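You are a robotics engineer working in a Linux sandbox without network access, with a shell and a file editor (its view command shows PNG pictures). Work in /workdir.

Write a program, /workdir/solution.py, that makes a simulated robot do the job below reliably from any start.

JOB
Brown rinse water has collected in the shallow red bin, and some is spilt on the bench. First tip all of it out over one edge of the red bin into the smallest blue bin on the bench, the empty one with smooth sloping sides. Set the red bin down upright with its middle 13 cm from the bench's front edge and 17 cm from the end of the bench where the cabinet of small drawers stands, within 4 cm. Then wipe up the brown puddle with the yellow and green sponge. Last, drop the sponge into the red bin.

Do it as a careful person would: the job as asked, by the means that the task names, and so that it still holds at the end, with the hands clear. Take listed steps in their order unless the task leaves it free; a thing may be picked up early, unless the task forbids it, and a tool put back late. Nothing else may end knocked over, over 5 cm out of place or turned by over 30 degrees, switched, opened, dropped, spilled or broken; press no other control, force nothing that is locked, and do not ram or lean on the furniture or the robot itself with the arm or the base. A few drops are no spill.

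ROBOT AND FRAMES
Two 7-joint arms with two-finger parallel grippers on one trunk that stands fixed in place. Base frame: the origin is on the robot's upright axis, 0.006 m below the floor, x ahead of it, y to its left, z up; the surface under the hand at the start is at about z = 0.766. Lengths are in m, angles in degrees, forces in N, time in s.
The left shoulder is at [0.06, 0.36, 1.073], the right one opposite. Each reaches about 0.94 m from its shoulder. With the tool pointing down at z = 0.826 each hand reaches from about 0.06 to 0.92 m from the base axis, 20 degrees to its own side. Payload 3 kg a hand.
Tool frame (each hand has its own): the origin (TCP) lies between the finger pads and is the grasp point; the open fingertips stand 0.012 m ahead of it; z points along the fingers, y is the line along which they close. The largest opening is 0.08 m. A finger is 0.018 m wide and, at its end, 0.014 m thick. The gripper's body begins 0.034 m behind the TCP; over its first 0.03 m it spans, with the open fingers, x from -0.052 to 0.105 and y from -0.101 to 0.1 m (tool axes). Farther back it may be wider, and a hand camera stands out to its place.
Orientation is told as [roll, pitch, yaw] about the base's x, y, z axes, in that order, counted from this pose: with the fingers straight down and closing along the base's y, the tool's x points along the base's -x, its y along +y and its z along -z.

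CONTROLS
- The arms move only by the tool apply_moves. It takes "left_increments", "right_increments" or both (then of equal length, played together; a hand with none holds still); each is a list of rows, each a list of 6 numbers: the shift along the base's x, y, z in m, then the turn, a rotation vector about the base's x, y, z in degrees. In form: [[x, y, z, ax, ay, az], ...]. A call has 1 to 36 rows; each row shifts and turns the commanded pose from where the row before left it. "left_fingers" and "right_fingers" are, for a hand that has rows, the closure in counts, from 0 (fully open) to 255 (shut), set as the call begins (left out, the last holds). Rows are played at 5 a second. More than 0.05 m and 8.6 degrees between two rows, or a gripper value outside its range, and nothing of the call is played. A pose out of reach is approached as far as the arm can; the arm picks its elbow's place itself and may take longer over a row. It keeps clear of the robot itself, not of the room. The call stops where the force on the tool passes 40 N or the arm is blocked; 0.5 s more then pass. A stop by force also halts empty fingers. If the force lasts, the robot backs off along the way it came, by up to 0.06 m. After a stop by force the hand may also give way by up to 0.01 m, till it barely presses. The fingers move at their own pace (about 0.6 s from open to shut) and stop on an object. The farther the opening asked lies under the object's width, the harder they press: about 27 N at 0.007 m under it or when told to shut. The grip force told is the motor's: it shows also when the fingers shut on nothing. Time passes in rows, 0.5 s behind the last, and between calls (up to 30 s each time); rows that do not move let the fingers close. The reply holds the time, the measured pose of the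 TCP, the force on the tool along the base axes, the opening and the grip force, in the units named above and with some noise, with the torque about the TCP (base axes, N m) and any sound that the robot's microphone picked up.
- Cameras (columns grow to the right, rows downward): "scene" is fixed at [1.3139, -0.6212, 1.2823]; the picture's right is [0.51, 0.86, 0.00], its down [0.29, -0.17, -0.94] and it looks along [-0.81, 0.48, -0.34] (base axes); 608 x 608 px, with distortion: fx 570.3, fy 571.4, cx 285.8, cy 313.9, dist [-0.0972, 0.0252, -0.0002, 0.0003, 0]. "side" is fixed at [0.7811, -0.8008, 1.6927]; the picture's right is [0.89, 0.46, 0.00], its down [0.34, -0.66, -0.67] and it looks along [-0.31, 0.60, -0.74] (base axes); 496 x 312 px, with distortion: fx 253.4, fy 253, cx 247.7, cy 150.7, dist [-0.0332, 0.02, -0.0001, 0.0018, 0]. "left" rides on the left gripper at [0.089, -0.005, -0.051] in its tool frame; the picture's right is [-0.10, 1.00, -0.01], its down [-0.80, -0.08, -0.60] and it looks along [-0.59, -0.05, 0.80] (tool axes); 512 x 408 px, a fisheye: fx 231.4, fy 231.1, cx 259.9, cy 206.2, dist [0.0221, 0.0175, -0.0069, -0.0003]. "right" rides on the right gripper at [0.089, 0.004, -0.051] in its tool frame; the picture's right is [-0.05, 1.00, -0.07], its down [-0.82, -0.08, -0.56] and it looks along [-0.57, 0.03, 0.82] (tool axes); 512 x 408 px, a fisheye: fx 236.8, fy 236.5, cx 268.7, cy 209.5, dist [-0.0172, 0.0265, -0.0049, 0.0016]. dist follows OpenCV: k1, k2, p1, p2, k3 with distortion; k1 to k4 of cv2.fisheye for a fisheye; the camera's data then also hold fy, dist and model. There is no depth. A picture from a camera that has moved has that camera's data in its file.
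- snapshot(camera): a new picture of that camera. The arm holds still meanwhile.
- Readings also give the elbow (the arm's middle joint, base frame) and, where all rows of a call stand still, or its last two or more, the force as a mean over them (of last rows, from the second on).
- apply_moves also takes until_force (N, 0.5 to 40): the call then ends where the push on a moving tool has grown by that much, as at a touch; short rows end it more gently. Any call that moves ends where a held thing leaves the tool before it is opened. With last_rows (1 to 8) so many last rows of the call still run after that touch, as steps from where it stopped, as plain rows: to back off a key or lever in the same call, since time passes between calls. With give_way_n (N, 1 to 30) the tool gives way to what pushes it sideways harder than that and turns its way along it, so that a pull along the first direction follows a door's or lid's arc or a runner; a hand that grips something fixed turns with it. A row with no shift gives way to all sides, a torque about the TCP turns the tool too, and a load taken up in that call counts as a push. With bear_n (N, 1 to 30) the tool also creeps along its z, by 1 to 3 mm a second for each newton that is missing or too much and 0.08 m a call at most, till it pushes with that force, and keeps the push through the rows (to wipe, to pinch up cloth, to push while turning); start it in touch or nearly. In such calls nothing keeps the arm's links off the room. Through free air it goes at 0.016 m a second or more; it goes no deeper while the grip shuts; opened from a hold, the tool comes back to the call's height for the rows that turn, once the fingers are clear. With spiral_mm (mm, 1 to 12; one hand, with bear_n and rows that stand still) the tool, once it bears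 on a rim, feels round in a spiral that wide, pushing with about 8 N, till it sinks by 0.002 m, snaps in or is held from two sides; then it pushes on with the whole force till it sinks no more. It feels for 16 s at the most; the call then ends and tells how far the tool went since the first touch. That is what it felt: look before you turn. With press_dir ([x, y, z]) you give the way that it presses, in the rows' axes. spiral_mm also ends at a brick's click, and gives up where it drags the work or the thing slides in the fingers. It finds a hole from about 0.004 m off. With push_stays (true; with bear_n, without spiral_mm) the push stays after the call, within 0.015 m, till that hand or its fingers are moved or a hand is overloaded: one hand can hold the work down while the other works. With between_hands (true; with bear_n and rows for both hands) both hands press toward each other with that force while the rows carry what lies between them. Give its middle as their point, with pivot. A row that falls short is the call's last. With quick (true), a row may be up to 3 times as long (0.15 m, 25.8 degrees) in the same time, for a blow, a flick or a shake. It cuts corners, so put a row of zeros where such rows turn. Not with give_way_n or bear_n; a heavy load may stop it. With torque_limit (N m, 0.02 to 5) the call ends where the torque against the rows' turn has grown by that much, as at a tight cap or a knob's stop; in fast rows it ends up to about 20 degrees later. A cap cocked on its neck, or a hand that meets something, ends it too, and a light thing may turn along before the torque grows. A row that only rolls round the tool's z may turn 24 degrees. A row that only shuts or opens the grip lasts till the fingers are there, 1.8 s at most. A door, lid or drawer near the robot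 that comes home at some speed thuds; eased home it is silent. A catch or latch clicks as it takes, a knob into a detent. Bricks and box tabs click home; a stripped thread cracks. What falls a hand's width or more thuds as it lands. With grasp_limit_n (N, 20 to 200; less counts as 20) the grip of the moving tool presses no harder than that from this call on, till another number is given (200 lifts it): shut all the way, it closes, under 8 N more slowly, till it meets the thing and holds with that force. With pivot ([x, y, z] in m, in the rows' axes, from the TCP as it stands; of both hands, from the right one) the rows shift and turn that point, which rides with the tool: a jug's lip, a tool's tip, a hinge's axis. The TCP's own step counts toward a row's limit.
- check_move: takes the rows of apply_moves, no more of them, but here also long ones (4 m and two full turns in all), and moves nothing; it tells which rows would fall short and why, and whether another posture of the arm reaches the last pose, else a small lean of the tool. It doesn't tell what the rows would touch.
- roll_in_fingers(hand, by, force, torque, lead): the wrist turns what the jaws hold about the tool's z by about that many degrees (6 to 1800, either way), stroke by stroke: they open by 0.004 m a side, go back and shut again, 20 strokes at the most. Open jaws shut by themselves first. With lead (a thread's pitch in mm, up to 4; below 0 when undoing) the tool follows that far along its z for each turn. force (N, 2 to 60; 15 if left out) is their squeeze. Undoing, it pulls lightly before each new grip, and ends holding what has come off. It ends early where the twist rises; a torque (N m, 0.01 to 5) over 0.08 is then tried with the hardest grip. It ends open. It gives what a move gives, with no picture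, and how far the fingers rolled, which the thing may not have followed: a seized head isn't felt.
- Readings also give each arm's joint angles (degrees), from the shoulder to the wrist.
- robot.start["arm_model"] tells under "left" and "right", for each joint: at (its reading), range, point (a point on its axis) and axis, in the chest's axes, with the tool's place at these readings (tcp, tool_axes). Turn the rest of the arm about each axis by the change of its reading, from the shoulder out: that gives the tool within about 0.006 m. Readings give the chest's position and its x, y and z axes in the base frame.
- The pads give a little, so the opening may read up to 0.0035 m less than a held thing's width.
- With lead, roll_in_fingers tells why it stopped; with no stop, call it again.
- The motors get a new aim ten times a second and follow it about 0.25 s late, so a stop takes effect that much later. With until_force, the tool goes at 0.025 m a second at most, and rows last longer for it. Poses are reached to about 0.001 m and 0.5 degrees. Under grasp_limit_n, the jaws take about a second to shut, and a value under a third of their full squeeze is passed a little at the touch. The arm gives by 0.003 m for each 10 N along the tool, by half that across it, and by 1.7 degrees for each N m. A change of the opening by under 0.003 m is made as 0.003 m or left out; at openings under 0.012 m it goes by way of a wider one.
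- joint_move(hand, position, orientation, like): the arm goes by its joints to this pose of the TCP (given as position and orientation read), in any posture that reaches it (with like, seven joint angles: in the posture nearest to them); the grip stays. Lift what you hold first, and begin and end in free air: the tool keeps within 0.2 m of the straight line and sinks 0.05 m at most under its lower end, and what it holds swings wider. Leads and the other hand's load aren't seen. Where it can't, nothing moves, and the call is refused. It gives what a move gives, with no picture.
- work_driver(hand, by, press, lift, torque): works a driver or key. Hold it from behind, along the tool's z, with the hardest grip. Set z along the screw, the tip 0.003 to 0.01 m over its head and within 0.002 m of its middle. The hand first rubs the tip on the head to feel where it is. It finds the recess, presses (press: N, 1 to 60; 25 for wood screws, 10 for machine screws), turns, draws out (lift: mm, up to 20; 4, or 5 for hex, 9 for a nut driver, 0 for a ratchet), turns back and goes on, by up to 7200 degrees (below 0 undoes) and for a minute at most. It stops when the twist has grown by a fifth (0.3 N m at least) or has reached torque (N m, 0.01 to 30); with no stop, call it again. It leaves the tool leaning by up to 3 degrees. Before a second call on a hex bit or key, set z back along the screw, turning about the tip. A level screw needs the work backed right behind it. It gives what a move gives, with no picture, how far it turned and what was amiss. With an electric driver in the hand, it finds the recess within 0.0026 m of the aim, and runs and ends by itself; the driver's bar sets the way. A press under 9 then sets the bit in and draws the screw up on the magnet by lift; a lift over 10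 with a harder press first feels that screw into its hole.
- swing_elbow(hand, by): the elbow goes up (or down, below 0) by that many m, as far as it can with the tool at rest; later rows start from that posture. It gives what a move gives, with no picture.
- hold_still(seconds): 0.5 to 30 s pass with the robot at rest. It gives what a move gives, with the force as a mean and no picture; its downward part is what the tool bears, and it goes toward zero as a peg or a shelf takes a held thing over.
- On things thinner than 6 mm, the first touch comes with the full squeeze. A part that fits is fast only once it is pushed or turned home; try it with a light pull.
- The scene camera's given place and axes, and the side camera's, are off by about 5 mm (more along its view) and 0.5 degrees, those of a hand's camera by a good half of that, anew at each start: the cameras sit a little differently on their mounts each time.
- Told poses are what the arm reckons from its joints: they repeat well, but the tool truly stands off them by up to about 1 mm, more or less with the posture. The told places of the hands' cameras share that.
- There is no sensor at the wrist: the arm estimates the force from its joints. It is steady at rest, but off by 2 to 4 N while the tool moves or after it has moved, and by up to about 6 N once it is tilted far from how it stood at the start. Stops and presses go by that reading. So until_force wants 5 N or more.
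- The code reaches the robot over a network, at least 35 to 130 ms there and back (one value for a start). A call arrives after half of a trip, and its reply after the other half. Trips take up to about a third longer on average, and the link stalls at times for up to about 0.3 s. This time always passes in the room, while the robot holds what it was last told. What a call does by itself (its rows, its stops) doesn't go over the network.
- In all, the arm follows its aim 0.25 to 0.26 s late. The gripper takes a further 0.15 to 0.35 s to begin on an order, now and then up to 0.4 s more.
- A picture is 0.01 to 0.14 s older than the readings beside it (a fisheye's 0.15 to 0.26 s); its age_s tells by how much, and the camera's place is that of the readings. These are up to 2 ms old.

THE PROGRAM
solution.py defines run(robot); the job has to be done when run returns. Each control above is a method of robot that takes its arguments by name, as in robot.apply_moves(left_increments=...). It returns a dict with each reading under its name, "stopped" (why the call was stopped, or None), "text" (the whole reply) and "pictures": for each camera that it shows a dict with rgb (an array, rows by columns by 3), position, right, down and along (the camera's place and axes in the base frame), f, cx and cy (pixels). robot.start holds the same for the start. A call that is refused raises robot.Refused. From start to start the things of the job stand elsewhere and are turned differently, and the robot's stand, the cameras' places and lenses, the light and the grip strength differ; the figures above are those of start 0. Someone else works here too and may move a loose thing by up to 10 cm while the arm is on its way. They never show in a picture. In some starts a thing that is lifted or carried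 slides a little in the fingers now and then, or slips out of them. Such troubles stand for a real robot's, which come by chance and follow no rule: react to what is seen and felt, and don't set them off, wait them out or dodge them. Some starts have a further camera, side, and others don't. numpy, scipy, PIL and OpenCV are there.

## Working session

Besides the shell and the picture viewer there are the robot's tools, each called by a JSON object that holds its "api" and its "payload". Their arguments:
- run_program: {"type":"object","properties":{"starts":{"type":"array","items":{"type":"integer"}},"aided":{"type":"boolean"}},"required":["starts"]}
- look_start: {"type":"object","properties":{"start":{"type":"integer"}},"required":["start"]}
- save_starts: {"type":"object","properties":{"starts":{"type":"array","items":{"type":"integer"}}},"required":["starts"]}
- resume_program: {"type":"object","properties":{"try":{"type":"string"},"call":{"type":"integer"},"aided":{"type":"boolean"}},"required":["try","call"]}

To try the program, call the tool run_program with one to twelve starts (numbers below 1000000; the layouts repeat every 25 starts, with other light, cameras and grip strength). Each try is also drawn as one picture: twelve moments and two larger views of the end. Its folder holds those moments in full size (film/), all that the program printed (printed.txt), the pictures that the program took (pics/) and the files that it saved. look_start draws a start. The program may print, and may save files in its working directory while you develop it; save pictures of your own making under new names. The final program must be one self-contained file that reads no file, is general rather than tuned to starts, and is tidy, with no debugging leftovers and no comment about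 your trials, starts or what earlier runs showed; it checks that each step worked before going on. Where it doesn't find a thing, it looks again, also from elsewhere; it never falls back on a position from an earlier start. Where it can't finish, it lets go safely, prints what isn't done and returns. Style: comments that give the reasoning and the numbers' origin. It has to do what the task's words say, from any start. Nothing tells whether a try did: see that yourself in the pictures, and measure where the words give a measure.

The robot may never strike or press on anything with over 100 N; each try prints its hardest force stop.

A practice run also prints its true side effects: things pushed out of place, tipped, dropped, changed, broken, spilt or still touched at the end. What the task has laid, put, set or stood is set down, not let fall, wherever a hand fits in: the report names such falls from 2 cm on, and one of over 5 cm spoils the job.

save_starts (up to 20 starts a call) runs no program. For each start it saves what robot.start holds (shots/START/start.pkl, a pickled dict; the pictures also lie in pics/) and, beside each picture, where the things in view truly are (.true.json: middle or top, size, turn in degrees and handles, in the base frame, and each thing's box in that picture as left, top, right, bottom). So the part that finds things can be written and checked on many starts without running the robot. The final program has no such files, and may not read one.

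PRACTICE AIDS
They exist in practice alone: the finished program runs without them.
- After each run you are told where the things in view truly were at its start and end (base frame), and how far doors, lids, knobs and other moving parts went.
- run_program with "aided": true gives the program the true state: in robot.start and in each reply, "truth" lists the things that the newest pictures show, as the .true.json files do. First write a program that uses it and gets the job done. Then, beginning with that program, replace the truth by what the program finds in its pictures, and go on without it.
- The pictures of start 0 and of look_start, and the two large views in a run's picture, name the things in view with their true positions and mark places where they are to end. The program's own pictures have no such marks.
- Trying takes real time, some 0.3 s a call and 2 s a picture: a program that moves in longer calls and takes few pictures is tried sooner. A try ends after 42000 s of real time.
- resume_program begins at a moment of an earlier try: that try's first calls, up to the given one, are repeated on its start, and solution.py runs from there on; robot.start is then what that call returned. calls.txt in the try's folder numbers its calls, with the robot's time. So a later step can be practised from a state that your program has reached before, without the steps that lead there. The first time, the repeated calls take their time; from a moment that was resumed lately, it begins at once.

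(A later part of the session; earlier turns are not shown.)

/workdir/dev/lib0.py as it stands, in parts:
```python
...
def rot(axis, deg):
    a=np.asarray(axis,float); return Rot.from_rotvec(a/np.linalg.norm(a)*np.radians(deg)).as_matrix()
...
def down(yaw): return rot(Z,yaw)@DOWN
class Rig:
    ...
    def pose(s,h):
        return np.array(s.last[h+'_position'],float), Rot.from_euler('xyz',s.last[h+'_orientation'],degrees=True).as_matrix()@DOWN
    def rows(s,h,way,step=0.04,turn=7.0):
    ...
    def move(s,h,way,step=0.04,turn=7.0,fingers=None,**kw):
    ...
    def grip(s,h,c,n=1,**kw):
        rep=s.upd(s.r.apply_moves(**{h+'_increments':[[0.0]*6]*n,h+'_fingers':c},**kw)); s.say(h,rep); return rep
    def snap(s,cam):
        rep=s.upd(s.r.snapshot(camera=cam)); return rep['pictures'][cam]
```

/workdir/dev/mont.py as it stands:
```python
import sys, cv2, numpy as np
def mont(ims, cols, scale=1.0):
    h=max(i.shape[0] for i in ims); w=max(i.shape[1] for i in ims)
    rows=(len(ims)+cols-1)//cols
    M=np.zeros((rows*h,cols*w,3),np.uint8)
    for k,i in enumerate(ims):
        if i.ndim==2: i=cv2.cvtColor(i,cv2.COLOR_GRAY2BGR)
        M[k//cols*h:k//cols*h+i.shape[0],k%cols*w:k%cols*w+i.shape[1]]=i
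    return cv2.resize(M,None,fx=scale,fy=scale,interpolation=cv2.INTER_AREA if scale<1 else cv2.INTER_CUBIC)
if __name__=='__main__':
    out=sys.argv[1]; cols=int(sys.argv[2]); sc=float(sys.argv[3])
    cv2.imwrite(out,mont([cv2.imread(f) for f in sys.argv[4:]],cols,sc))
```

View /tmp/a.png

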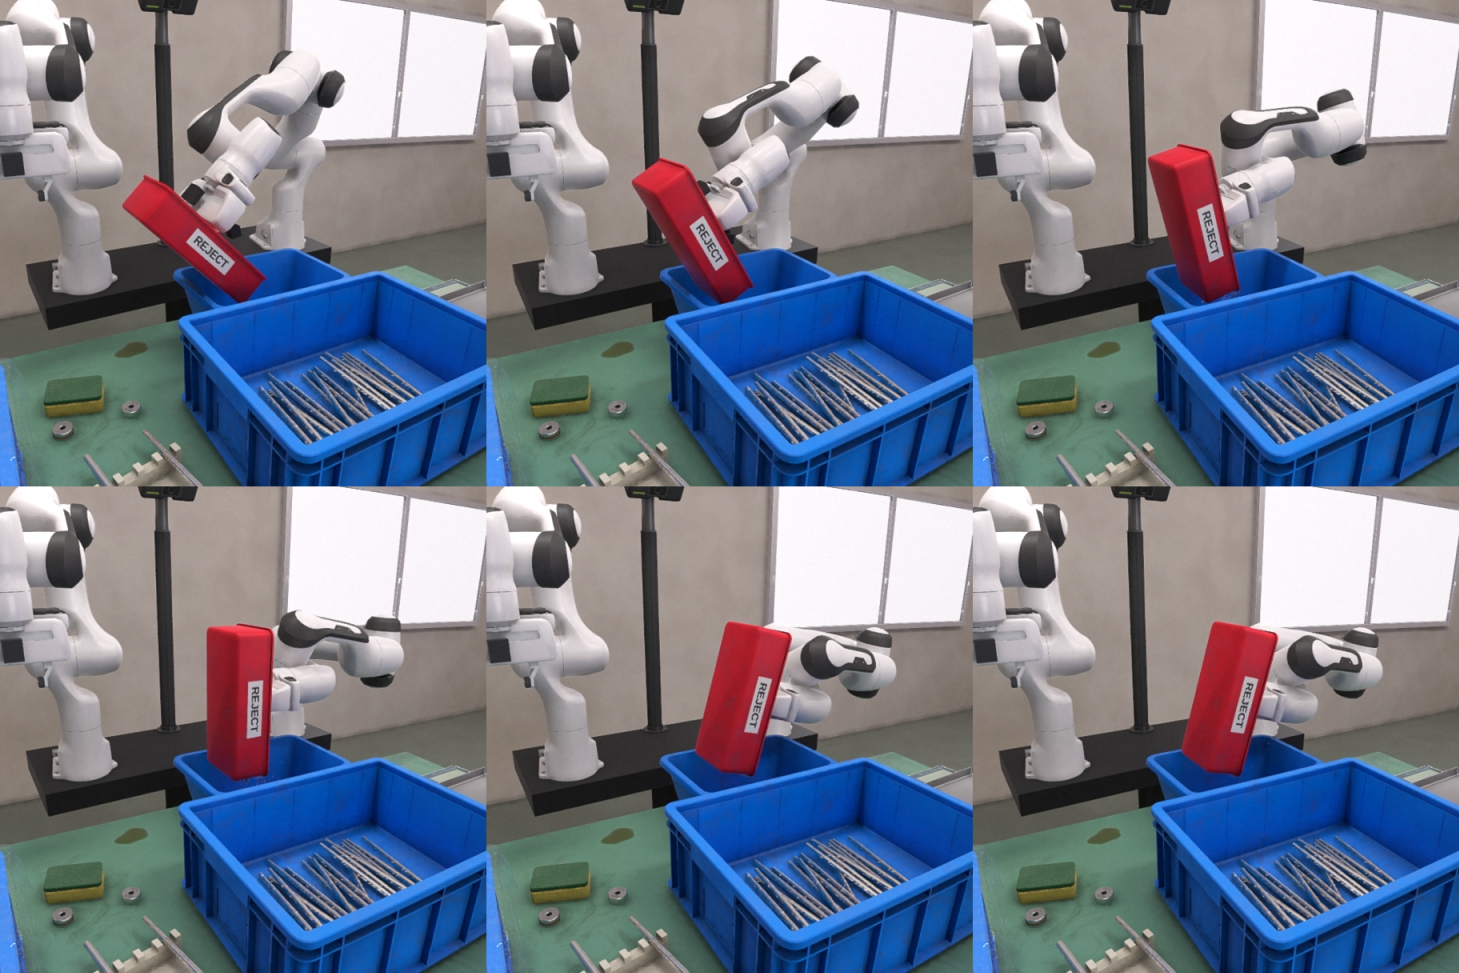

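View /tmp/b.png

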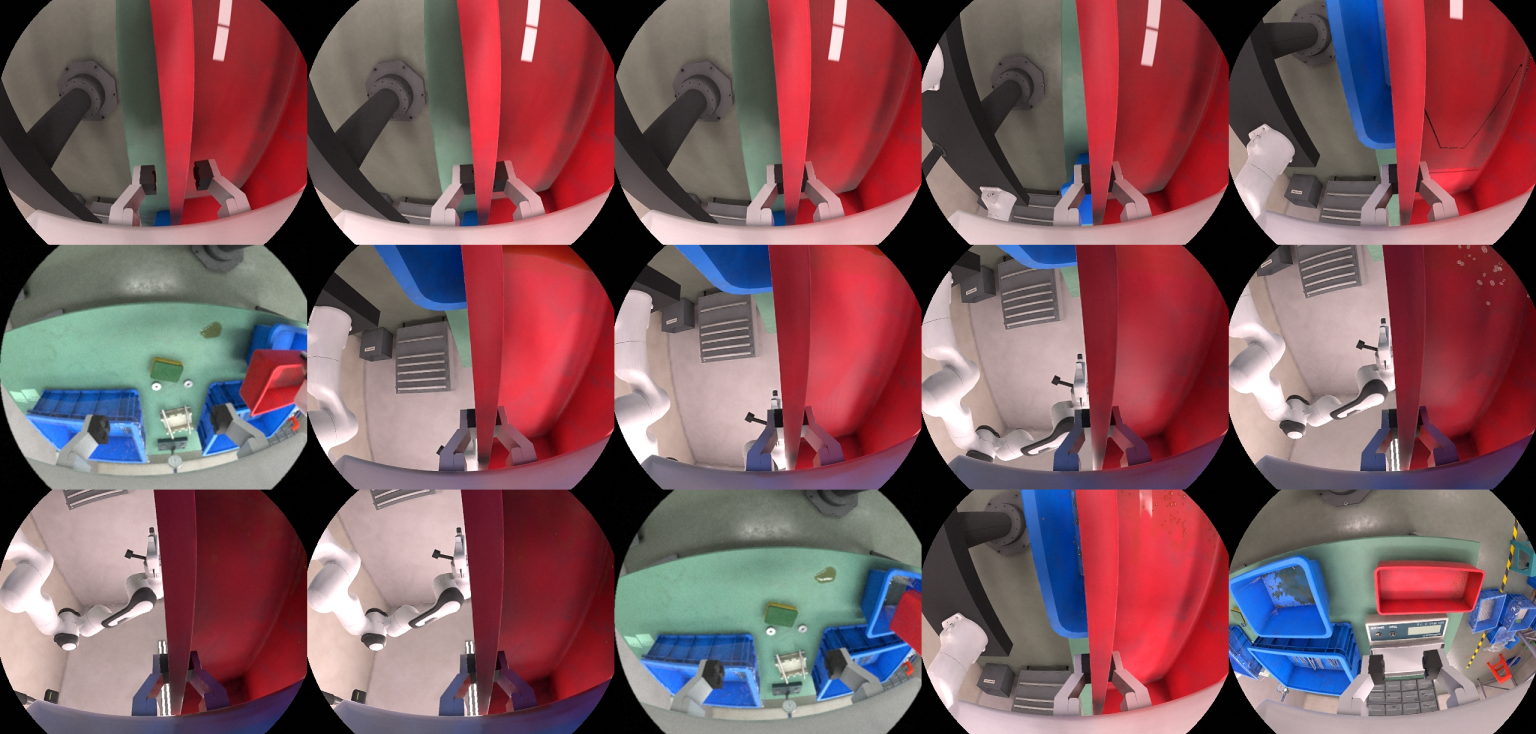

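```bash
cd /workdir; ls -l --time-style=full-iso runs/003_start0 runs/003_start0/pics/*.png runs/002_start0 | awk '{print $7,$9}' | cut -c1-8,19- | head -12; cat > dev/geo.py <<'E'
import numpy as np, cv2, json
def load(path):
    d=json.load(open(path.replace('.png','.json'))); d['rgb']=cv2.imread(path)[...,::-1].copy()
    for k in ('position','right','down','along','dist'): d[k]=np.array(d[k],float)
    return d
def project(pic,P):
    d=np.asarray(P,float)-pic['position']
    x,y,z=d@pic['right'],d@pic['down'],d@pic['along']
    r=np.hypot(x,y)+1e-12; th=np.arctan2(r,z); k=pic['dist']
    td=th*(1+k[0]*th**2+k[1]*th**4+k[2]*th**6+k[3]*th**8)
    return np.stack([pic['cx']+pic['f']*td*x/r,pic['cy']+pic['fy']*td*y/r],-1)
def rays(pic,uv):
    uv=np.asarray(uv,float); a=(uv[...,0]-pic['cx'])/pic['f']; b=(uv[...,1]-pic['cy'])/pic['fy']
    td=np.hypot(a,b)+1e-12; th=td.copy(); k=pic['dist']
    for _ in range(12): th=td/(1+k[0]*th**2+k[1]*th**4+k[2]*th**6+k[3]*th**8)
    s=np.sin(th)/td
    return (a*s)[...,None]*pic['right']+(b*s)[...,None]*pic['down']+np.cos(th)[...,None]*pic['along']
def on_plane(pic,uv,z):
    d=rays(pic,uv); return pic['position']+d*((z-pic['position'][2])/d[...,2])[...,None]
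E
python3 -c "
import sys; sys.path.insert(0,'dev')
from geo import *
p=load('runs/002_start0/pics/002_right.png')
print(on_plane(p,[[313,36],[385,38],[360,7],[350,59]],0.766))
print(on_plane(p,[[153,134],[260,150],[247,213],[150,194]],0.798))
"; python3 dev/mont.py /tmp/a.png 2 1.5 runs/003_start0/pics/049_left.png runs/002_start0/pics/002_right.png
```

```text
00:00:00 runs/003_start0/pics/000_left.png
00:00:00 runs/003_start0/pics/000_right.png
00:00:00 runs/003_start0/pics/000_scene.png
00:00:00 runs/003_start0/pics/000_side.png
00:00:00 runs/003_start0/pics/005_left.png
00:00:00 runs/003_start0/pics/007_left.png
00:00:00 runs/003_start0/pics/010_left.png
00:00:00 runs/003_start0/pics/013_left.png
00:00:00 runs/003_start0/pics/017_left.png
00:00:00 runs/003_start0/pics/018_right.png
00:00:00 runs/003_start0/pics/021_left.png
00:00:00 runs/003_start0/pics/022_scene.png
[[ 0.50061649 -0.40949402  0.766     ]
 [ 0.49464453 -0.33757016  0.766     ]
 [ 0.46731405 -0.36396814  0.766     ]
 [ 0.52040519 -0.37451349  0.766     ]]
[[ 0.57152837 -0.55142924  0.798     ]
 [ 0.59738763 -0.46283576  0.798     ]
 [ 0.65972683 -0.47974413  0.798     ]
 [ 0.62836249 -0.57109269  0.798     ]]
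```

View /tmp/a.png

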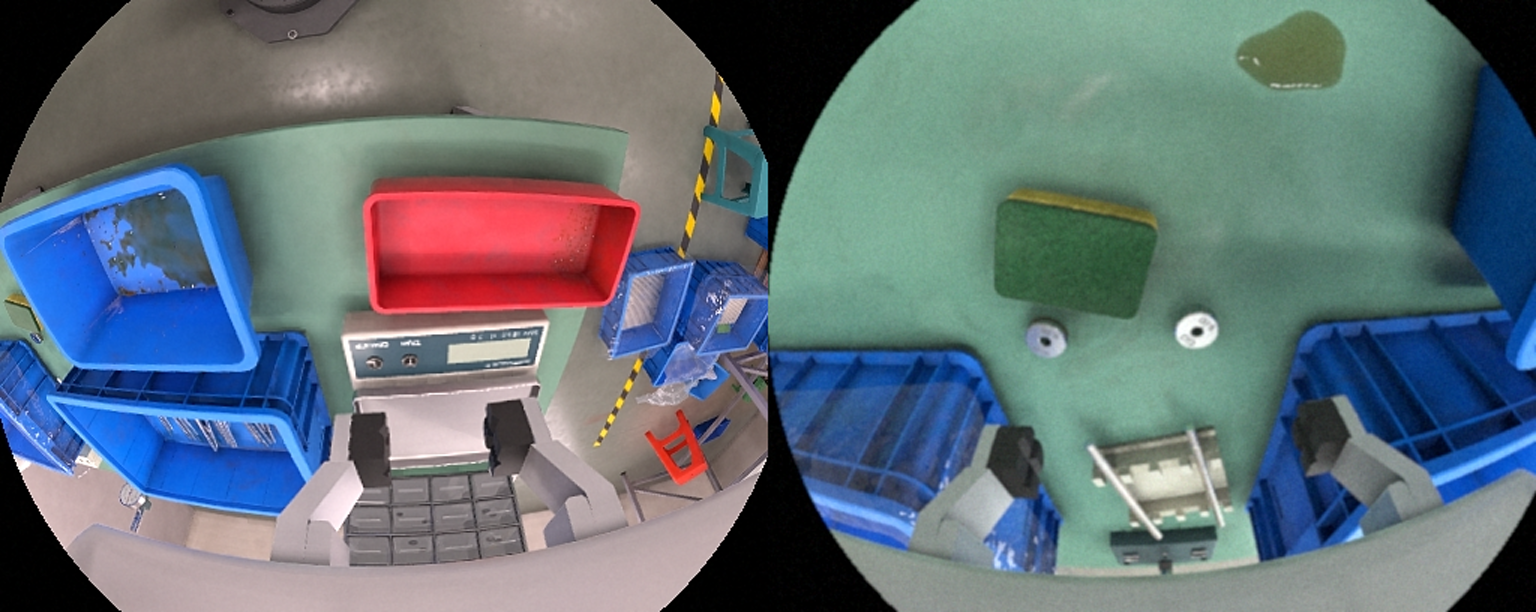

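```bash
cd /workdir; cat > dev/e3.py <<'E'
import time
def run(robot):
    g=Rig(robot); t0=time.time()
    z0=g.truth['red reject bin']['foot_top_z'][0]
    s=g.truth['sponge']; c=np.array(s['centre']); k=np.array(s['corners'])[:,:2]
    e=max([k[1]-k[0],k[2]-k[1]],key=np.linalg.norm); yaw=np.degrees(np.arctan2(e[1],e[0]))%180
    R=down(yaw); p=np.r_[c[:2],z0+0.025]
    g.move('right',[(p+[0,0,0.1],R)]); g.snap('right')
    g.move('right',[(p+[0,0,0.035],R)]); g.snap('right')
    g.move('right',[(p,R)],until_force=7); g.snap('right')
    for cnt in (80,110,140): g.grip('right',cnt); g.snap('scene')
    g.snap('right')
    g.move('right',[(p+[0,0,0.05],R)],step=0.02); g.snap('scene'); print(g.truth['sponge'])
    R=down(87); q=np.array([0.56,-0.375,z0+0.025])
    g.move('right',[(q+[0,0,0.05],R),(q+[0,0,0.008],R)],step=0.02); g.snap('right')
    for dz in (0.004,0,-0.003,-0.006):
        g.move('right',[(q+[0,0,dz],R)]*4); print(g.last['right_mean force'])
    g.snap('scene'); print(g.truth['sponge'])
    q[2]-=0.004
    g.move('right',[(q,R),(q+[-0.1,0,0],R)],step=0.008); g.snap('scene'); print(g.truth['sponge'])
    g.move('right',[(q+[-0.1,0,0.05],R),(q+[-0.06,0.1,0.2],R)]); g.snap('right'); g.snap('scene')
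    print(time.time()-t0)
E
cat dev/lib0.py dev/e3.py > solution.py
```

```text
(no output)
```

{"api": "run_program", "payload": {"starts": [0], "aided": true}}

```text
start 0: the program ran to its end; ended at 26 s after 27 calls; force stops 0; side effects: sponge is still touched; sponge was laid on the spill, not wiped over it; picture: runs/004_start0/film.png
truly, at the start (base frame, m): red reject bin middle [0.555, 0.256, 0.804], turned 95.0 degrees; small blue parts bin middle [0.551, -0.086, 0.831], turned -92.0 degrees; packing bench front top [0.542, -0.449, 0.766], turned -93.0 degrees; sponge middle [0.619, -0.518, 0.783]
truly, at the end (base frame, m): red reject bin middle [0.555, 0.256, 0.804], turned 95.0 degrees; small blue parts bin middle [0.551, -0.086, 0.831], turned -92.0 degrees; packing bench front top [0.542, -0.449, 0.766], turned -93.0 degrees; sponge middle [0.497, -0.275, 0.974]; ring gauge middle [0.689, -0.441, 0.773], turned -137.0 degrees; no-go ring gauge middle [0.687, -0.554, 0.773], turned -126.0 degrees; steel shaft middle [0.845, -0.275, 0.785], turned -10.0 degrees; steel shaft middle [0.855, -0.194, 0.789], turned 0.0 degrees; steel shaft middle [0.871, -0.295, 0.785], turned -8.0 degrees; steel shaft middle [0.876, -0.256, 0.785], turned -3.0 degrees; blue shaft crate middle [0.876, -0.139, 0.846], turned -93.0 degrees; steel shaft middle [0.879, -0.24, 0.785], turned -5.0 degrees; steel shaft middle [0.887, -0.225, 0.79], turned -4.0 degrees; steel shaft middle [0.888, -0.185, 0.795], turned -3.0 degrees; steel shaft middle [0.894, -0.206, 0.785], turned 8.0 degrees
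=[-0.1, -0.4, 71.8] F=[1.3, -1.6, -1.7] T=[0.12, 0.23, -0.1] w=0.0562 g=3.7 q=[-7.2, 32.5, -8.1, 119.4, 9.9, 28.6, -94.5] stop=None {}
t=8.9 right p=[0.6194, -0.5175, 0.791] o=[0.0, 0.1, 71.8] F=[1.2, -1.6, -0.6] T=[0.11, 0.25, -0.12] w=0.0464 g=5.6 q=[-6.7, 32.5, -8.5, 119.3, 9.3, 28.8, -93.9] stop=None {}
t=10.2 right p=[0.6195, -0.5175, 0.7912] o=[0.0, 0.1, 71.9] F=[-0.3, -1.4, 1.3] T=[0.09, 0.08, -0.12] w=0.0382 g=8.2 q=[-6.7, 32.5, -8.5, 119.3, 9.3, 28.8, -93.9] stop=None {}
t=11.6 right p=[0.6185, -0.5178, 0.8409] o=[0.0, -0.4, 71.3] F=[0.6, -1.1, -2.2] T=[0.12, 0.07, -0.16] w=0.0382 g=7.1 q=[-6.4, 26.0, -9.3, 120.6, 8.0, 33.9, -92.7] stop=None {}
{'name': 'sponge', 'centre': [0.618, -0.518, 0.83], 'corners': [[0.662, -0.488, 0.818], [0.602, -0.468, 0.818], [0.575, -0.548, 0.818], [0.634, -0.569, 0.818]], 'top_z': 0.848}
t=14.4 right p=[0.5608, -0.3749, 0.7982] o=[0.2, 0.0, 87.2] F=[1.9, -1.3, 0.4] T=[0.05, 0.12, -0.08] w=0.0382 g=7.7 q=[4.1, 22.6, -5.1, 136.1, 5.4, 21.6, -92.8] stop=None {}
t=15.9 right p=[0.5592, -0.375, 0.796] o=[-0.2, 0.2, 87.2] F=[1.2, -1.0, -0.3] T=[0.11, 0.1, -0.03] w=0.0382 g=6.6 q=[4.3, 22.8, -5.2, 136.6, 5.2, 20.5, -92.5] stop=None {}
[1.14, -0.96, -0.32]
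t=17.3 right p=[0.5605, -0.3749, 0.7912] o=[0.2, 0.0, 86.7] F=[0.3, -0.9, 1.3] T=[0.01, 0.17, -0.07] w=0.0382 g=7.5 q=[4.0, 23.7, -4.9, 135.9, 5.7, 20.8, -92.5] stop=None {}
[0.28, -0.91, 1.25]
t=18.7 right p=[0.56, -0.3747, 0.789] o=[-0.2, 0.1, 87.0] F=[-0.1, -0.2, 3.3] T=[0.12, 0.07, 0.0] w=0.0382 g=8.3 q=[4.0, 24.0, -4.9, 136.2, 5.5, 19.8, -92.6] stop=None {}
[0.01, -0.04, 3.4]
t=20.1 right p=[0.5609, -0.3751, 0.7865] o=[0.0, -0.2, 87.0] F=[-1.2, 0.0, 6.3] T=[0.09, 0.1, 0.08] w=0.0386 g=9.0 q=[3.5, 24.4, -4.4, 135.8, 5.9, 20.0, -93.1] stop=None {}
[-1.3, 0.02, 6.39]
{'name': 'sponge', 'centre': [0.56, -0.376, 0.782], 'corners': [[0.588, -0.421, 0.77], [0.593, -0.334, 0.77], [0.532, -0.331, 0.77], [0.527, -0.417, 0.77]], 'top_z': 0.799}
t=23.6 right p=[0.4613, -0.3753, 0.7867] o=[-0.2, -0.2, 87.0] F=[6.2, -0.5, 2.7] T=[0.12, 0.38, 0.0] w=0.0382 g=7.9 q=[2.3, 15.3, -3.3, 154.3, 6.0, 10.2, -93.7] stop=None {}
{'name': 'sponge', 'centre': [0.462, -0.376, 0.782], 'corners': [[0.491, -0.421, 0.77], [0.496, -0.334, 0.771], [0.433, -0.332, 0.795], [0.429, -0.417, 0.795]], 'top_z': 0.799}
t=25.6 right p=[0.4975, -0.2741, 0.9849] o=[0.2, 0.4, 86.9] F=[2.5, -0.6, -0.8] T=[-0.06, 0.27, 0.0] w=0.0382 g=7.6 q=[11.2, -10.3, 0.0, 144.1, -0.5, 46.5, -75.4] stop=None {}
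99.0134584903717
```

```bash
cd /workdir; R=runs/004_start0; ls $R/pics | grep png | tr '\n' ' '; python3 - <<'E'
import sys,glob,cv2; sys.path.insert(0,'dev')
from mont import mont
R='runs/004_start0/pics/'
a=[cv2.resize(cv2.imread(f)[350:550,20:270],(512,408),interpolation=cv2.INTER_CUBIC) for f in sorted(glob.glob(R+'*scene.png'))]
b=[cv2.imread(f) for f in sorted(glob.glob(R+'*right.png'))]
cv2.imwrite('/tmp/a.png',mont([a[3],a[5],a[6],a[7],b[2],b[3],b[5],b[6]],4,0.75))
E
```

```text
000_left.png 000_right.png 000_scene.png 000_side.png 002_right.png 004_right.png 007_right.png 009_scene.png 011_scene.png 013_scene.png 014_right.png 016_scene.png 018_right.png 024_scene.png 026_scene.png 028_right.png 029_scene.png 
```

View /tmp/a.png

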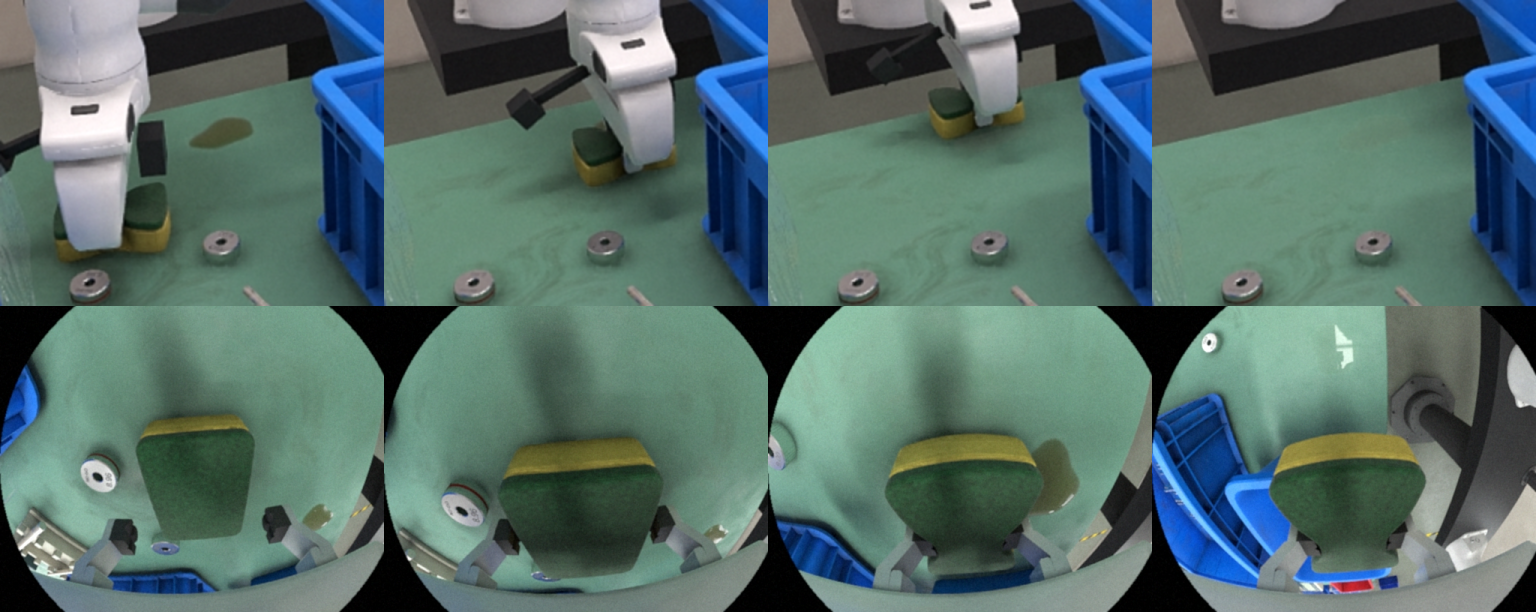

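```bash
cd /workdir; cat > dev/e4.py <<'E'
import time
def run(robot):
    g=Rig(robot); t0=time.time()
    z0=0.766
    R=down(87); q=np.array([0.575,-0.375,z0+0.021])
    g.move('right',[(q+[0,0,0.05],R),(q+[0,0,0.008],R)],step=0.02)
    g.move('right',[(q,R)]*3)
    g.move('right',[(q+[-0.115,0,0],R),(q+[-0.02,0,0],R)]*2,step=0.012); g.snap('scene'); print(g.truth['sponge'])
    g.move('right',[(q+[-0.02,0,0.05],R),(q+[-0.06,0.12,0.2],R)]); g.snap('right'); g.snap('scene')
    print(time.time()-t0)
    p,R=g.pose('right')
    for tgt in ([0.55,0.28,0.9],[0.57,0.38,0.9],[0.58,0.42,0.9],[0.58,0.42,0.93]):
      for tilt in (20,35,45,55):
        d=np.array(tgt)-[0.06,-0.36,0]; d[2]=0
        S=rot(np.cross(d,Z),tilt)@down(87)
        r=robot.check_move(right_increments=g.rows('right',[([0.5,0.1,1.0],R),(tgt,S)],step=1,turn=100))
        print(tgt,tilt,np.linalg.norm(d).round(3),r['text'][:300])
    print(r)
E
cat dev/lib0.py dev/e4.py > solution.py; sed -n 13,17p runs/004_start0/calls.txt
```

```text
13 10.3 s snapshot
14 11.6 s apply_moves
15 11.6 s snapshot
16 14.4 s apply_moves
17 14.5 s snapshot
```

{"api": "resume_program", "payload": {"try": "runs/004_start0", "call": 15, "aided": true}}

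```text
start 0: the program ran to its end; ended at 27 s after 23 calls; force stops 0; side effects: sponge is still touched; picture: runs/005_start0/film.png
truly, at the start (base frame, m): red reject bin middle [0.555, 0.256, 0.804], turned 95.0 degrees; small blue parts bin middle [0.551, -0.086, 0.831], turned -92.0 degrees; packing bench front top [0.542, -0.449, 0.766], turned -93.0 degrees; sponge middle [0.619, -0.518, 0.783]
truly, at the end (base frame, m): red reject bin middle [0.555, 0.256, 0.804], turned 95.0 degrees; small blue parts bin middle [0.551, -0.086, 0.831], turned -92.0 degrees; packing bench front top [0.542, -0.449, 0.766], turned -93.0 degrees; sponge middle [0.515, -0.255, 0.974]; ring gauge middle [0.689, -0.441, 0.773], turned -137.0 degrees; steel shaft middle [0.845, -0.275, 0.785], turned -10.0 degrees; steel shaft middle [0.855, -0.194, 0.789], turned 0.0 degrees; no-go ring gauge middle [0.687, -0.554, 0.773], turned -126.0 degrees; steel shaft middle [0.871, -0.295, 0.785], turned -8.0 degrees; blue shaft crate middle [0.876, -0.139, 0.846], turned -93.0 degrees; steel shaft middle [0.876, -0.256, 0.785], turned -3.0 degrees; steel shaft middle [0.879, -0.24, 0.785], turned -5.0 degrees; steel shaft middle [0.887, -0.225, 0.79], turned -4.0 degrees; steel shaft middle [0.888, -0.185, 0.795], turned -3.0 degrees; steel shaft middle [0.894, -0.206, 0.785], turned 8.0 degrees; steel shaft middle [0.882, -0.135, 0.79], turned -5.0 degrees
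ast pose from here)', 'right hand would fall short': 'row 2 (row 2: the arm is stretched; short by 0.005 m and 1.0 degrees; no clear posture reaches the last pose from here)', 'truth': [{'name': 'red reject bin', 'centre': [0.555, 0.256, 0.804], 'size': [0.29, 0.13, 0.075], 'yaw': 95.0, 'tilt': 0, 'foot_top_z': [0.766, 0.841]}, {'name': 'small blue parts bin', 'centre': [0.551, -0.086, 0.831], 'size': [0.34, 0.235, 0.13], 'yaw': -92.0, 'tilt': 0, 'foot_top_z': [0.766, 0.896]}, {'name': 'packing bench front', 'top': [0.542, -0.449, 0.766], 'size': [1.86, 0.22], 'yaw': -93.0}, {'name': 'sponge', 'centre': [0.515, -0.255, 0.974], 'corners': [[0.544, -0.299, 0.962], [0.548, -0.214, 0.961], [0.485, -0.212, 0.961], [0.481, -0.296, 0.962]], 'top_z': 0.992}, {'name': 'ring gauge', 'centre': [0.689, -0.441, 0.773], 'size': [0.031, 0.031, 0.014], 'yaw': -137.0, 'tilt': 0, 'foot_top_z': [0.766, 0.78]}, {'name': 'steel shaft', 'centre': [0.845, -0.275, 0.785], 'size': [0.24, 0.009, 0.009], 'yaw': -10.0, 'tilt': 13, 'foot_top_z': [0.779, 0.79]}, {'name': 'steel shaft', 'centre': [0.855, -0.194, 0.789], 'size': [0.24, 0.009, 0.009], 'yaw': 0.0, 'tilt': 9, 'foot_top_z': [0.78, 0.799]}, {'name': 'no-go ring gauge', 'centre': [0.687, -0.554, 0.773], 'size': [0.031, 0.031, 0.014], 'yaw': -126.0, 'tilt': 0, 'foot_top_z': [0.766, 0.78]}, {'name': 'steel shaft', 'centre': [0.871, -0.295, 0.785], 'size': [0.24, 0.009, 0.009], 'yaw': -8.0, 'tilt': 4, 'foot_top_z': [0.78, 0.79]}, {'name': 'blue shaft crate', 'centre': [0.876, -0.139, 0.846], 'size': [0.455, 0.345, 0.16], 'yaw': -93.0, 'tilt': 0, 'foot_top_z': [0.766, 0.926]}, {'name': 'steel shaft', 'centre': [0.876, -0.256, 0.785], 'size': [0.24, 0.009, 0.009], 'yaw': -3.0, 'tilt': 7, 'foot_top_z': [0.78, 0.79]}, {'name': 'steel shaft', 'centre':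 [0.879, -0.24, 0.785], 'size': [0.24, 0.009, 0.009], 'yaw': -5.0, 'tilt': 17, 'foot_top_z': [0.779, 0.791]}, {'name': 'steel shaft', 'centre': [0.887, -0.225, 0.79], 'size': [0.24, 0.009, 0.009], 'yaw': -4.0, 'tilt': 44, 'foot_top_z': [0.778, 0.802]}, {'name': 'steel shaft', 'centre': [0.888, -0.185, 0.795], 'size': [0.24, 0.009, 0.009], 'yaw': -3.0, 'tilt': 10, 'foot_top_z': [0.779, 0.81]}, {'name': 'steel shaft', 'centre': [0.894, -0.206, 0.785], 'size': [0.24, 0.009, 0.009], 'yaw': 8.0, 'tilt': 5, 'foot_top_z': [0.78, 0.79]}, {'name': 'steel shaft', 'centre': [0.882, -0.135, 0.79], 'size': [0.24, 0.009, 0.009], 'yaw': -5.0, 'tilt': 16, 'foot_top_z': [0.779, 0.801]}], 'pictures': {}}
```

```bash
cd /workdir; head -20 runs/005_start0/printed.txt | cut -c1-230; python3 - <<'E'
import json,glob,numpy as np
for i in range(13):
    T={}
    for f in glob.glob(f'shots/{i}/pics/*.true.json'):
        for t in json.load(open(f))['things']: T[t['name']]=t
    b=T['packing bench front']; a=np.radians(b['yaw']+90); n=np.array([np.cos(a),np.sin(a)]); u=np.array([-n[1],n[0]]); o=np.array(b['top'][:2])-0.13*n+0.975*u
    B=lambda p:np.round([(np.array(p[:2])-o)@n,-(np.array(p[:2])-o)@u],3)
    goal=o+0.13*n-0.17*u
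    k=np.array(T['sponge']['corners'])[:,:2]; e=max([k[1]-k[0],k[2]-k[1]],key=np.linalg.norm)
    print(i,'goal',goal.round(3),'reach',np.linalg.norm(goal-0.075*u-[0.06,-0.36]).round(3),'robot',B([0,0]),'red',B(T['red reject bin']['centre']),'blue',B(T['small blue parts bin']['centre']),'sponge',B(T['sponge']['centre']),round((np.degrees(np.arctan2(e[1],e[0])-a))%180))
E
```

```text
t=14.4 right p=[0.5757, -0.375, 0.7946] o=[0.1, 0.0, 87.3] F=[1.7, -1.4, 0.7] T=[0.09, 0.15, -0.07] w=0.0382 g=8.0 q=[3.6, 24.7, -4.7, 133.1, 5.0, 22.4, -92.5] stop=None {}
t=15.6 right p=[0.5754, -0.3745, 0.7889] o=[-0.1, 0.0, 86.8] F=[0.6, -1.7, 3.3] T=[0.16, 0.0, 0.03] w=0.0386 g=8.0 q=[3.6, 25.5, -4.5, 133.1, 5.3, 21.5, -92.2] stop=None {}
t=23.0 right p=[0.5547, -0.3761, 0.787] o=[0.2, 0.0, 86.7] F=[-1.2, -1.4, 4.6] T=[0.04, 0.32, 0.0] w=0.0382 g=7.8 q=[2.5, 23.8, -3.7, 136.9, 4.5, 19.6, -91.8] stop=None {}
{'name': 'sponge', 'centre': [0.553, -0.377, 0.782], 'corners': [[0.582, -0.421, 0.795], [0.587, -0.335, 0.795], [0.525, -0.332, 0.77], [0.52, -0.418, 0.771]], 'top_z': 0.799}
t=25.1 right p=[0.5154, -0.2548, 0.9847] o=[-0.2, 0.2, 87.2] F=[2.6, 0.0, -1.3] T=[0.07, 0.2, -0.07] w=0.0382 g=7.2 q=[11.5, -7.0, 1.6, 140.6, -0.1, 46.2, -74.0] stop=None {}
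61.247700452804565
[0.55, 0.28, 0.9] 20 0.806 every row is in reach
[0.55, 0.28, 0.9] 35 0.806 every row is in reach
[0.55, 0.28, 0.9] 45 0.806 every row is in reach
[0.55, 0.28, 0.9] 55 0.806 every row is in reach
[0.57, 0.38, 0.9] 20 0.899 right hand would fall short: row 2 (row 2: the arm would meet the other arm; short by 0.263 m and 17.0 degrees; no clear posture reaches the last pose from here)
[0.57, 0.38, 0.9] 35 0.899 every row is in reach
[0.57, 0.38, 0.9] 45 0.899 every row is in reach
[0.57, 0.38, 0.9] 55 0.899 every row is in reach
[0.58, 0.42, 0.9] 20 0.937 right hand would fall short: row 2 (row 2: the arm would meet the other arm; short by 0.305 m and 18.0 degrees; no clear posture reaches the last pose from here)
[0.58, 0.42, 0.9] 35 0.937 right hand would fall short: row 2 (row 2: the arm would meet the other arm; short by 0.295 m and 30.0 degrees; no clear posture reaches the last pose from here)
[0.58, 0.42, 0.9] 45 0.937 right hand would fall short: row 2 (row 2: the arm is stretched; short by 0.019 m and 2.0 degrees; no clear posture reaches the last pose from here)
[0.58, 0.42, 0.9] 55 0.937 right hand would fall short: row 2 (row 2: the arm is stretched; short by 0.01 m and 1.0 degrees; no clear posture reaches the last pose from here)
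[0.58, 0.42, 0.93] 20 0.937 right hand would fall short: row 2 (row 2: the arm would meet the other arm; short by 0.3 m and 18.0 degrees; no clear posture reaches the last pose from here)
[0.58, 0.42, 0.93] 35 0.937 right hand would fall short: row 2 (row 2: the arm would meet the other arm; short by 0.291 m and 30.0 degrees; no clear posture reaches the last pose from here)
0 goal [0.584 0.355] reach 0.825 robot [-0.435  0.555] red [0.106 0.27 ] blue [0.12  0.612] sponge [0.211 1.04 ] 75
1 goal [0.585 0.39 ] reach 0.851 robot [-0.419  0.609] red [0.091 0.176] blue [0.128 0.632] sponge [0.078 1.064] 94
2 goal [0.636 0.385] reach 0.882 robot [-0.492  0.576] red [0.115 0.182] blue [0.125 0.613] sponge [0.13  1.117] 143
3 goal [0.504 0.428] reach 0.844 robot [-0.409  0.552] red [0.155 0.163] blue [0.115 0.572] sponge [0.1   1.135] 93
4 goal [0.584 0.334] reach 0.807 robot [-0.423  0.554] red [0.107 0.162] blue [0.127 0.62 ] sponge [0.218 0.918] 76
5 goal [0.574 0.401] reach 0.855 robot [-0.43  0.59] red [0.11  0.179] blue [0.132 0.611] sponge [0.147 1.151] 57
6 goal [0.648 0.335] reach 0.849 robot [-0.472  0.581] red [0.079 0.152] blue [0.123 0.616] sponge [0.075 1.104] 8
7 goal [0.516 0.425] reach 0.846 robot [-0.407  0.567] red [0.102 0.274] blue [0.132 0.625] sponge [0.061 1.047] 104
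8 goal [0.552 0.381] reach 0.826 robot [-0.401  0.579] red [0.152 0.181] blue [0.13  0.626] sponge [0.08  1.049] 61
9 goal [0.605 0.376] reach 0.854 robot [-0.455  0.577] red [0.09  0.204] blue [0.129 0.618] sponge [0.167 1.083] 168
10 goal [0.568 0.456] reach 0.902 robot [-0.475  0.575] red [0.148 0.257] blue [0.124 0.619] sponge [0.199 1.041] 24
11 goal [0.619 0.406] reach 0.89 robot [-0.496  0.565] red [0.118 0.156] blue [0.118 0.57 ] sponge [0.203 1.087] 86
12 goal [0.55  0.415] reach 0.853 robot [-0.405  0.603] red [0.157 0.192] blue [0.13  0.624] sponge [0.171 1.051] 37
```

```bash
cd /workdir; cat >> dev/geo.py <<'E'
import glob
def truth(i):
    T={}
    for f in glob.glob(f'shots/{i}/pics/*.true.json'):
        for t in json.load(open(f))['things']: T[t['name']]=t
    return T
def topview(pic,z,x0,x1,y0,y1,res,img=None):
    xs=np.arange(x0,x1,res); ys=np.arange(y0,y1,res)
    P=np.stack([*np.meshgrid(xs,ys,indexing='ij'),np.full((len(xs),len(ys)),z)],-1)
    uv=project(pic,P).astype(np.float32)
    return cv2.remap(pic['rgb'] if img is None else img,uv[...,0],uv[...,1],cv2.INTER_LINEAR)
E
python3 - <<'E'
import sys; sys.path.insert(0,'dev')
from geo import *; from mont import mont
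ims=[]
np.set_printoptions(precision=2,suppress=True)
for i in range(13):
    T=truth(i); z=T['red reject bin']['foot_top_z'][0]
    p=load(f'shots/{i}/pics/000_right.png'); l=load(f'shots/{i}/pics/000_left.png')
    if i: ims.append(topview(p,z,0.36,0.82,-0.75,-0.15,0.0016)[...,::-1])
    b=T['packing bench front']; a=np.radians(b['yaw']+90); n=np.array([np.cos(a),np.sin(a),0]); u=np.array([-n[1],n[0],0]); o=np.array(b['top'])-0.13*n+0.975*u
    def col(p,P):
        uv=project(p,P).round().astype(int)
        if uv[1]<3 or uv[0]<3: return None
        c=p['rgb'][uv[1]-2:uv[1]+3,uv[0]-2:uv[0]+3].reshape(-1,3).mean(0)+8
        return f'{np.log(c[0]/c[1]):5.2f},{np.log(c[2]/c[1]):5.2f},{c[1]:3.0f}'
    print(i,'bench',col(p,o+0.19*n-1.25*u),'floor',col(p,o-0.02*n-1.0*u),'sponge',col(p,np.array(T['sponge']['centre'])+[0,0,0.016]),'blue',col(p,T['small blue parts bin']['centre']),'| L bench',col(l,o+0.22*n-0.37*u),'floor',col(l,o+0.25*n+0.04*u),'red',col(l,T['red reject bin']['centre']))
cv2.imwrite('/tmp/a.png',mont(ims,4))
E
```

```text
0 bench -0.31,-0.13,170 floor -0.06,-0.11, 94 sponge -0.48,-0.36,120 blue -0.65, 0.52,153 | L bench  1.43, 0.19, 56 floor  0.03,-0.06,143 red  1.13, 0.07, 73
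1 bench -0.22,-0.10,160 floor None sponge -0.48,-0.37,103 blue -0.54, 0.58,130 | L bench -0.30,-0.10,174 floor -0.07,-0.03,165 red  1.19, 0.08, 60
2 bench -0.29,-0.07,172 floor -0.03,-0.06, 85 sponge -0.47,-0.26,124 blue -0.40, 0.52,155 | L bench -0.27,-0.09,182 floor -0.04,-0.07,169 red  0.86,-0.15, 78
3 bench -0.23,-0.15,207 floor -0.05,-0.08, 94 sponge -0.43,-0.40,138 blue -0.40, 0.37,181 | L bench -0.14,-0.06,176 floor  0.02,-0.02,142 red  0.94,-0.29, 74
4 bench -0.25,-0.07,195 floor None sponge -0.45,-0.29,107 blue -0.43, 0.59,132 | L bench -0.21,-0.07,200 floor -0.03,-0.06,188 red  1.00,-0.39, 70
5 bench -0.19,-0.16,161 floor  0.05,-0.14,118 sponge -0.37,-0.43,109 blue -0.36, 0.55,136 | L bench -0.19,-0.08,168 floor -0.02,-0.06,161 red  0.88,-0.30, 69
6 bench -0.23,-0.06,177 floor -0.01,-0.04,105 sponge -0.43,-0.31,120 blue -0.48, 0.58,132 | L bench -0.26,-0.07,209 floor -0.09,-0.04,150 red  0.94,-0.12, 75
7 bench -0.26,-0.02,181 floor -0.02,-0.04,105 sponge -0.47,-0.32,111 blue -0.48, 0.57,148 | L bench -0.21,-0.10,195 floor -0.01,-0.08,153 red  1.10, 0.05, 65
8 bench -0.30,-0.09,158 floor -0.05,-0.09, 91 sponge -0.45,-0.31,101 blue -0.39, 0.61,123 | L bench -0.20,-0.09,165 floor  0.05,-0.08,123 red  1.15,-0.15, 62
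9 bench -0.24,-0.16,190 floor -0.02,-0.09,110 sponge -0.41,-0.44,116 blue -0.48, 0.43,148 | L bench -0.25,-0.14,220 floor -0.07,-0.06,149 red  1.07,-0.07, 76
10 bench -0.29,-0.16,239 floor -0.10,-0.12, 91 sponge -0.39,-0.35,144 blue -0.51, 0.28,199 | L bench  1.64, 0.17, 30 floor -0.05, 0.03,143 red  0.95, 0.04, 84
11 bench -0.28,-0.16,203 floor -0.02,-0.17,139 sponge -0.39,-0.36,138 blue -0.39, 0.54,153 | L bench -0.26,-0.05,167 floor -0.05,-0.05,175 red  0.96,-0.06, 71
12 bench -0.19,-0.10,208 floor  0.00,-0.09,138 sponge -0.40,-0.31,134 blue -0.41, 0.62,133 | L bench -0.08,-0.12,208 floor  0.03,-0.08,190 red  1.00,-0.13, 84
```

View /tmp/a.png

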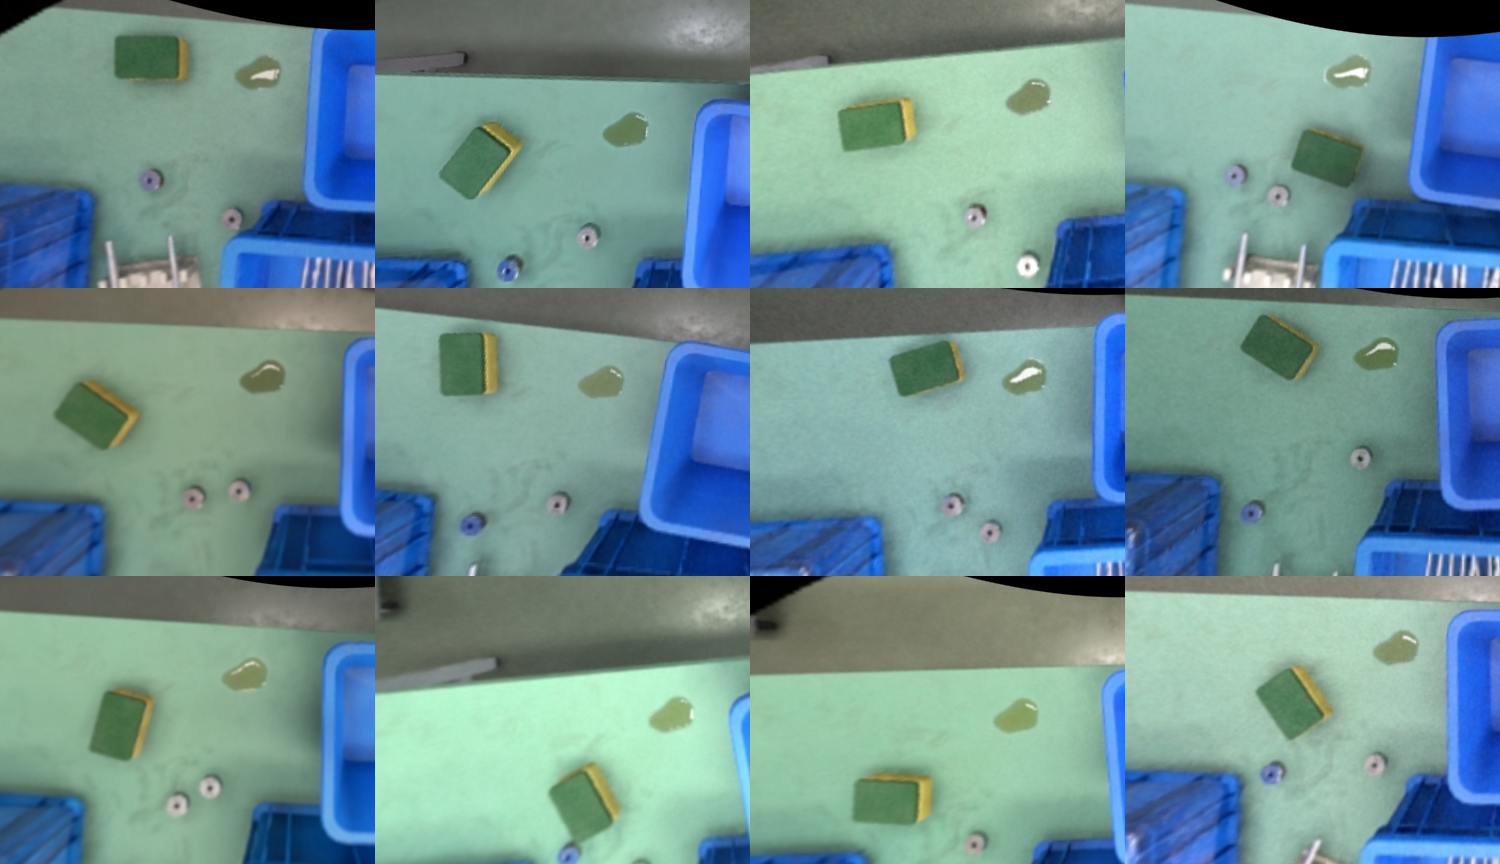

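```bash
cd /workdir; cat > dev/e5.py <<'E'
def run(robot):
    g=Rig(robot); out={'start':robot.start}; g.say=lambda *a:None
    T=dict(g.truth); out['truth']=T
    def snap(name,h):
        p=g.snap(h); out[name]=(p,g.pose(h),g.last[h+'_width'])
    b=T['red reject bin']; c=np.array(b['centre']); z0,z1=b['foot_top_z']
    yaw=(b['yaw'])%180-90; n=rot(Z,yaw)@X; u=rot(Z,yaw)@Y
    g.move('left',[([0.50,0.47,1.13],down(0))]); snap('L1','left')
    g.move('right',[([0.48,-0.12,1.2],down(0))]); snap('R1','right')
    g.move('right',[([0.50,-0.45,1.06],down(0))]); snap('R2','right')
    near=c-n*0.0635; near[2]=z1; R=down(yaw-90)
    g.move('left',[(near+n*0.0635+u*0.05+[0,0,0.18],R)]); snap('L2','left')
    g.move('left',[(near+[0,0,0.03],R)],fingers=160); snap('L3','left')
    g.move('left',[(near+[0,0,-0.024],R)],step=0.015); snap('L4','left')
    s=g.truth['sponge']; c=np.array(s['centre']); k=np.array(s['corners'])[:,:2]
    e=max([k[1]-k[0],k[2]-k[1]],key=np.linalg.norm); yaw=(np.degrees(np.arctan2(e[1],e[0]))+30)%180-30
    R=down(yaw); p=np.r_[c[:2],z0+0.025]
    g.move('right',[(p+[0,0,0.14],R)]); snap('R3','right')
    out['truth2']=g.truth
    pickle.dump(out,open('data.pkl','wb'))
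E
cat dev/lib0.py dev/e5.py > solution.py
```

```text
(no output)
```

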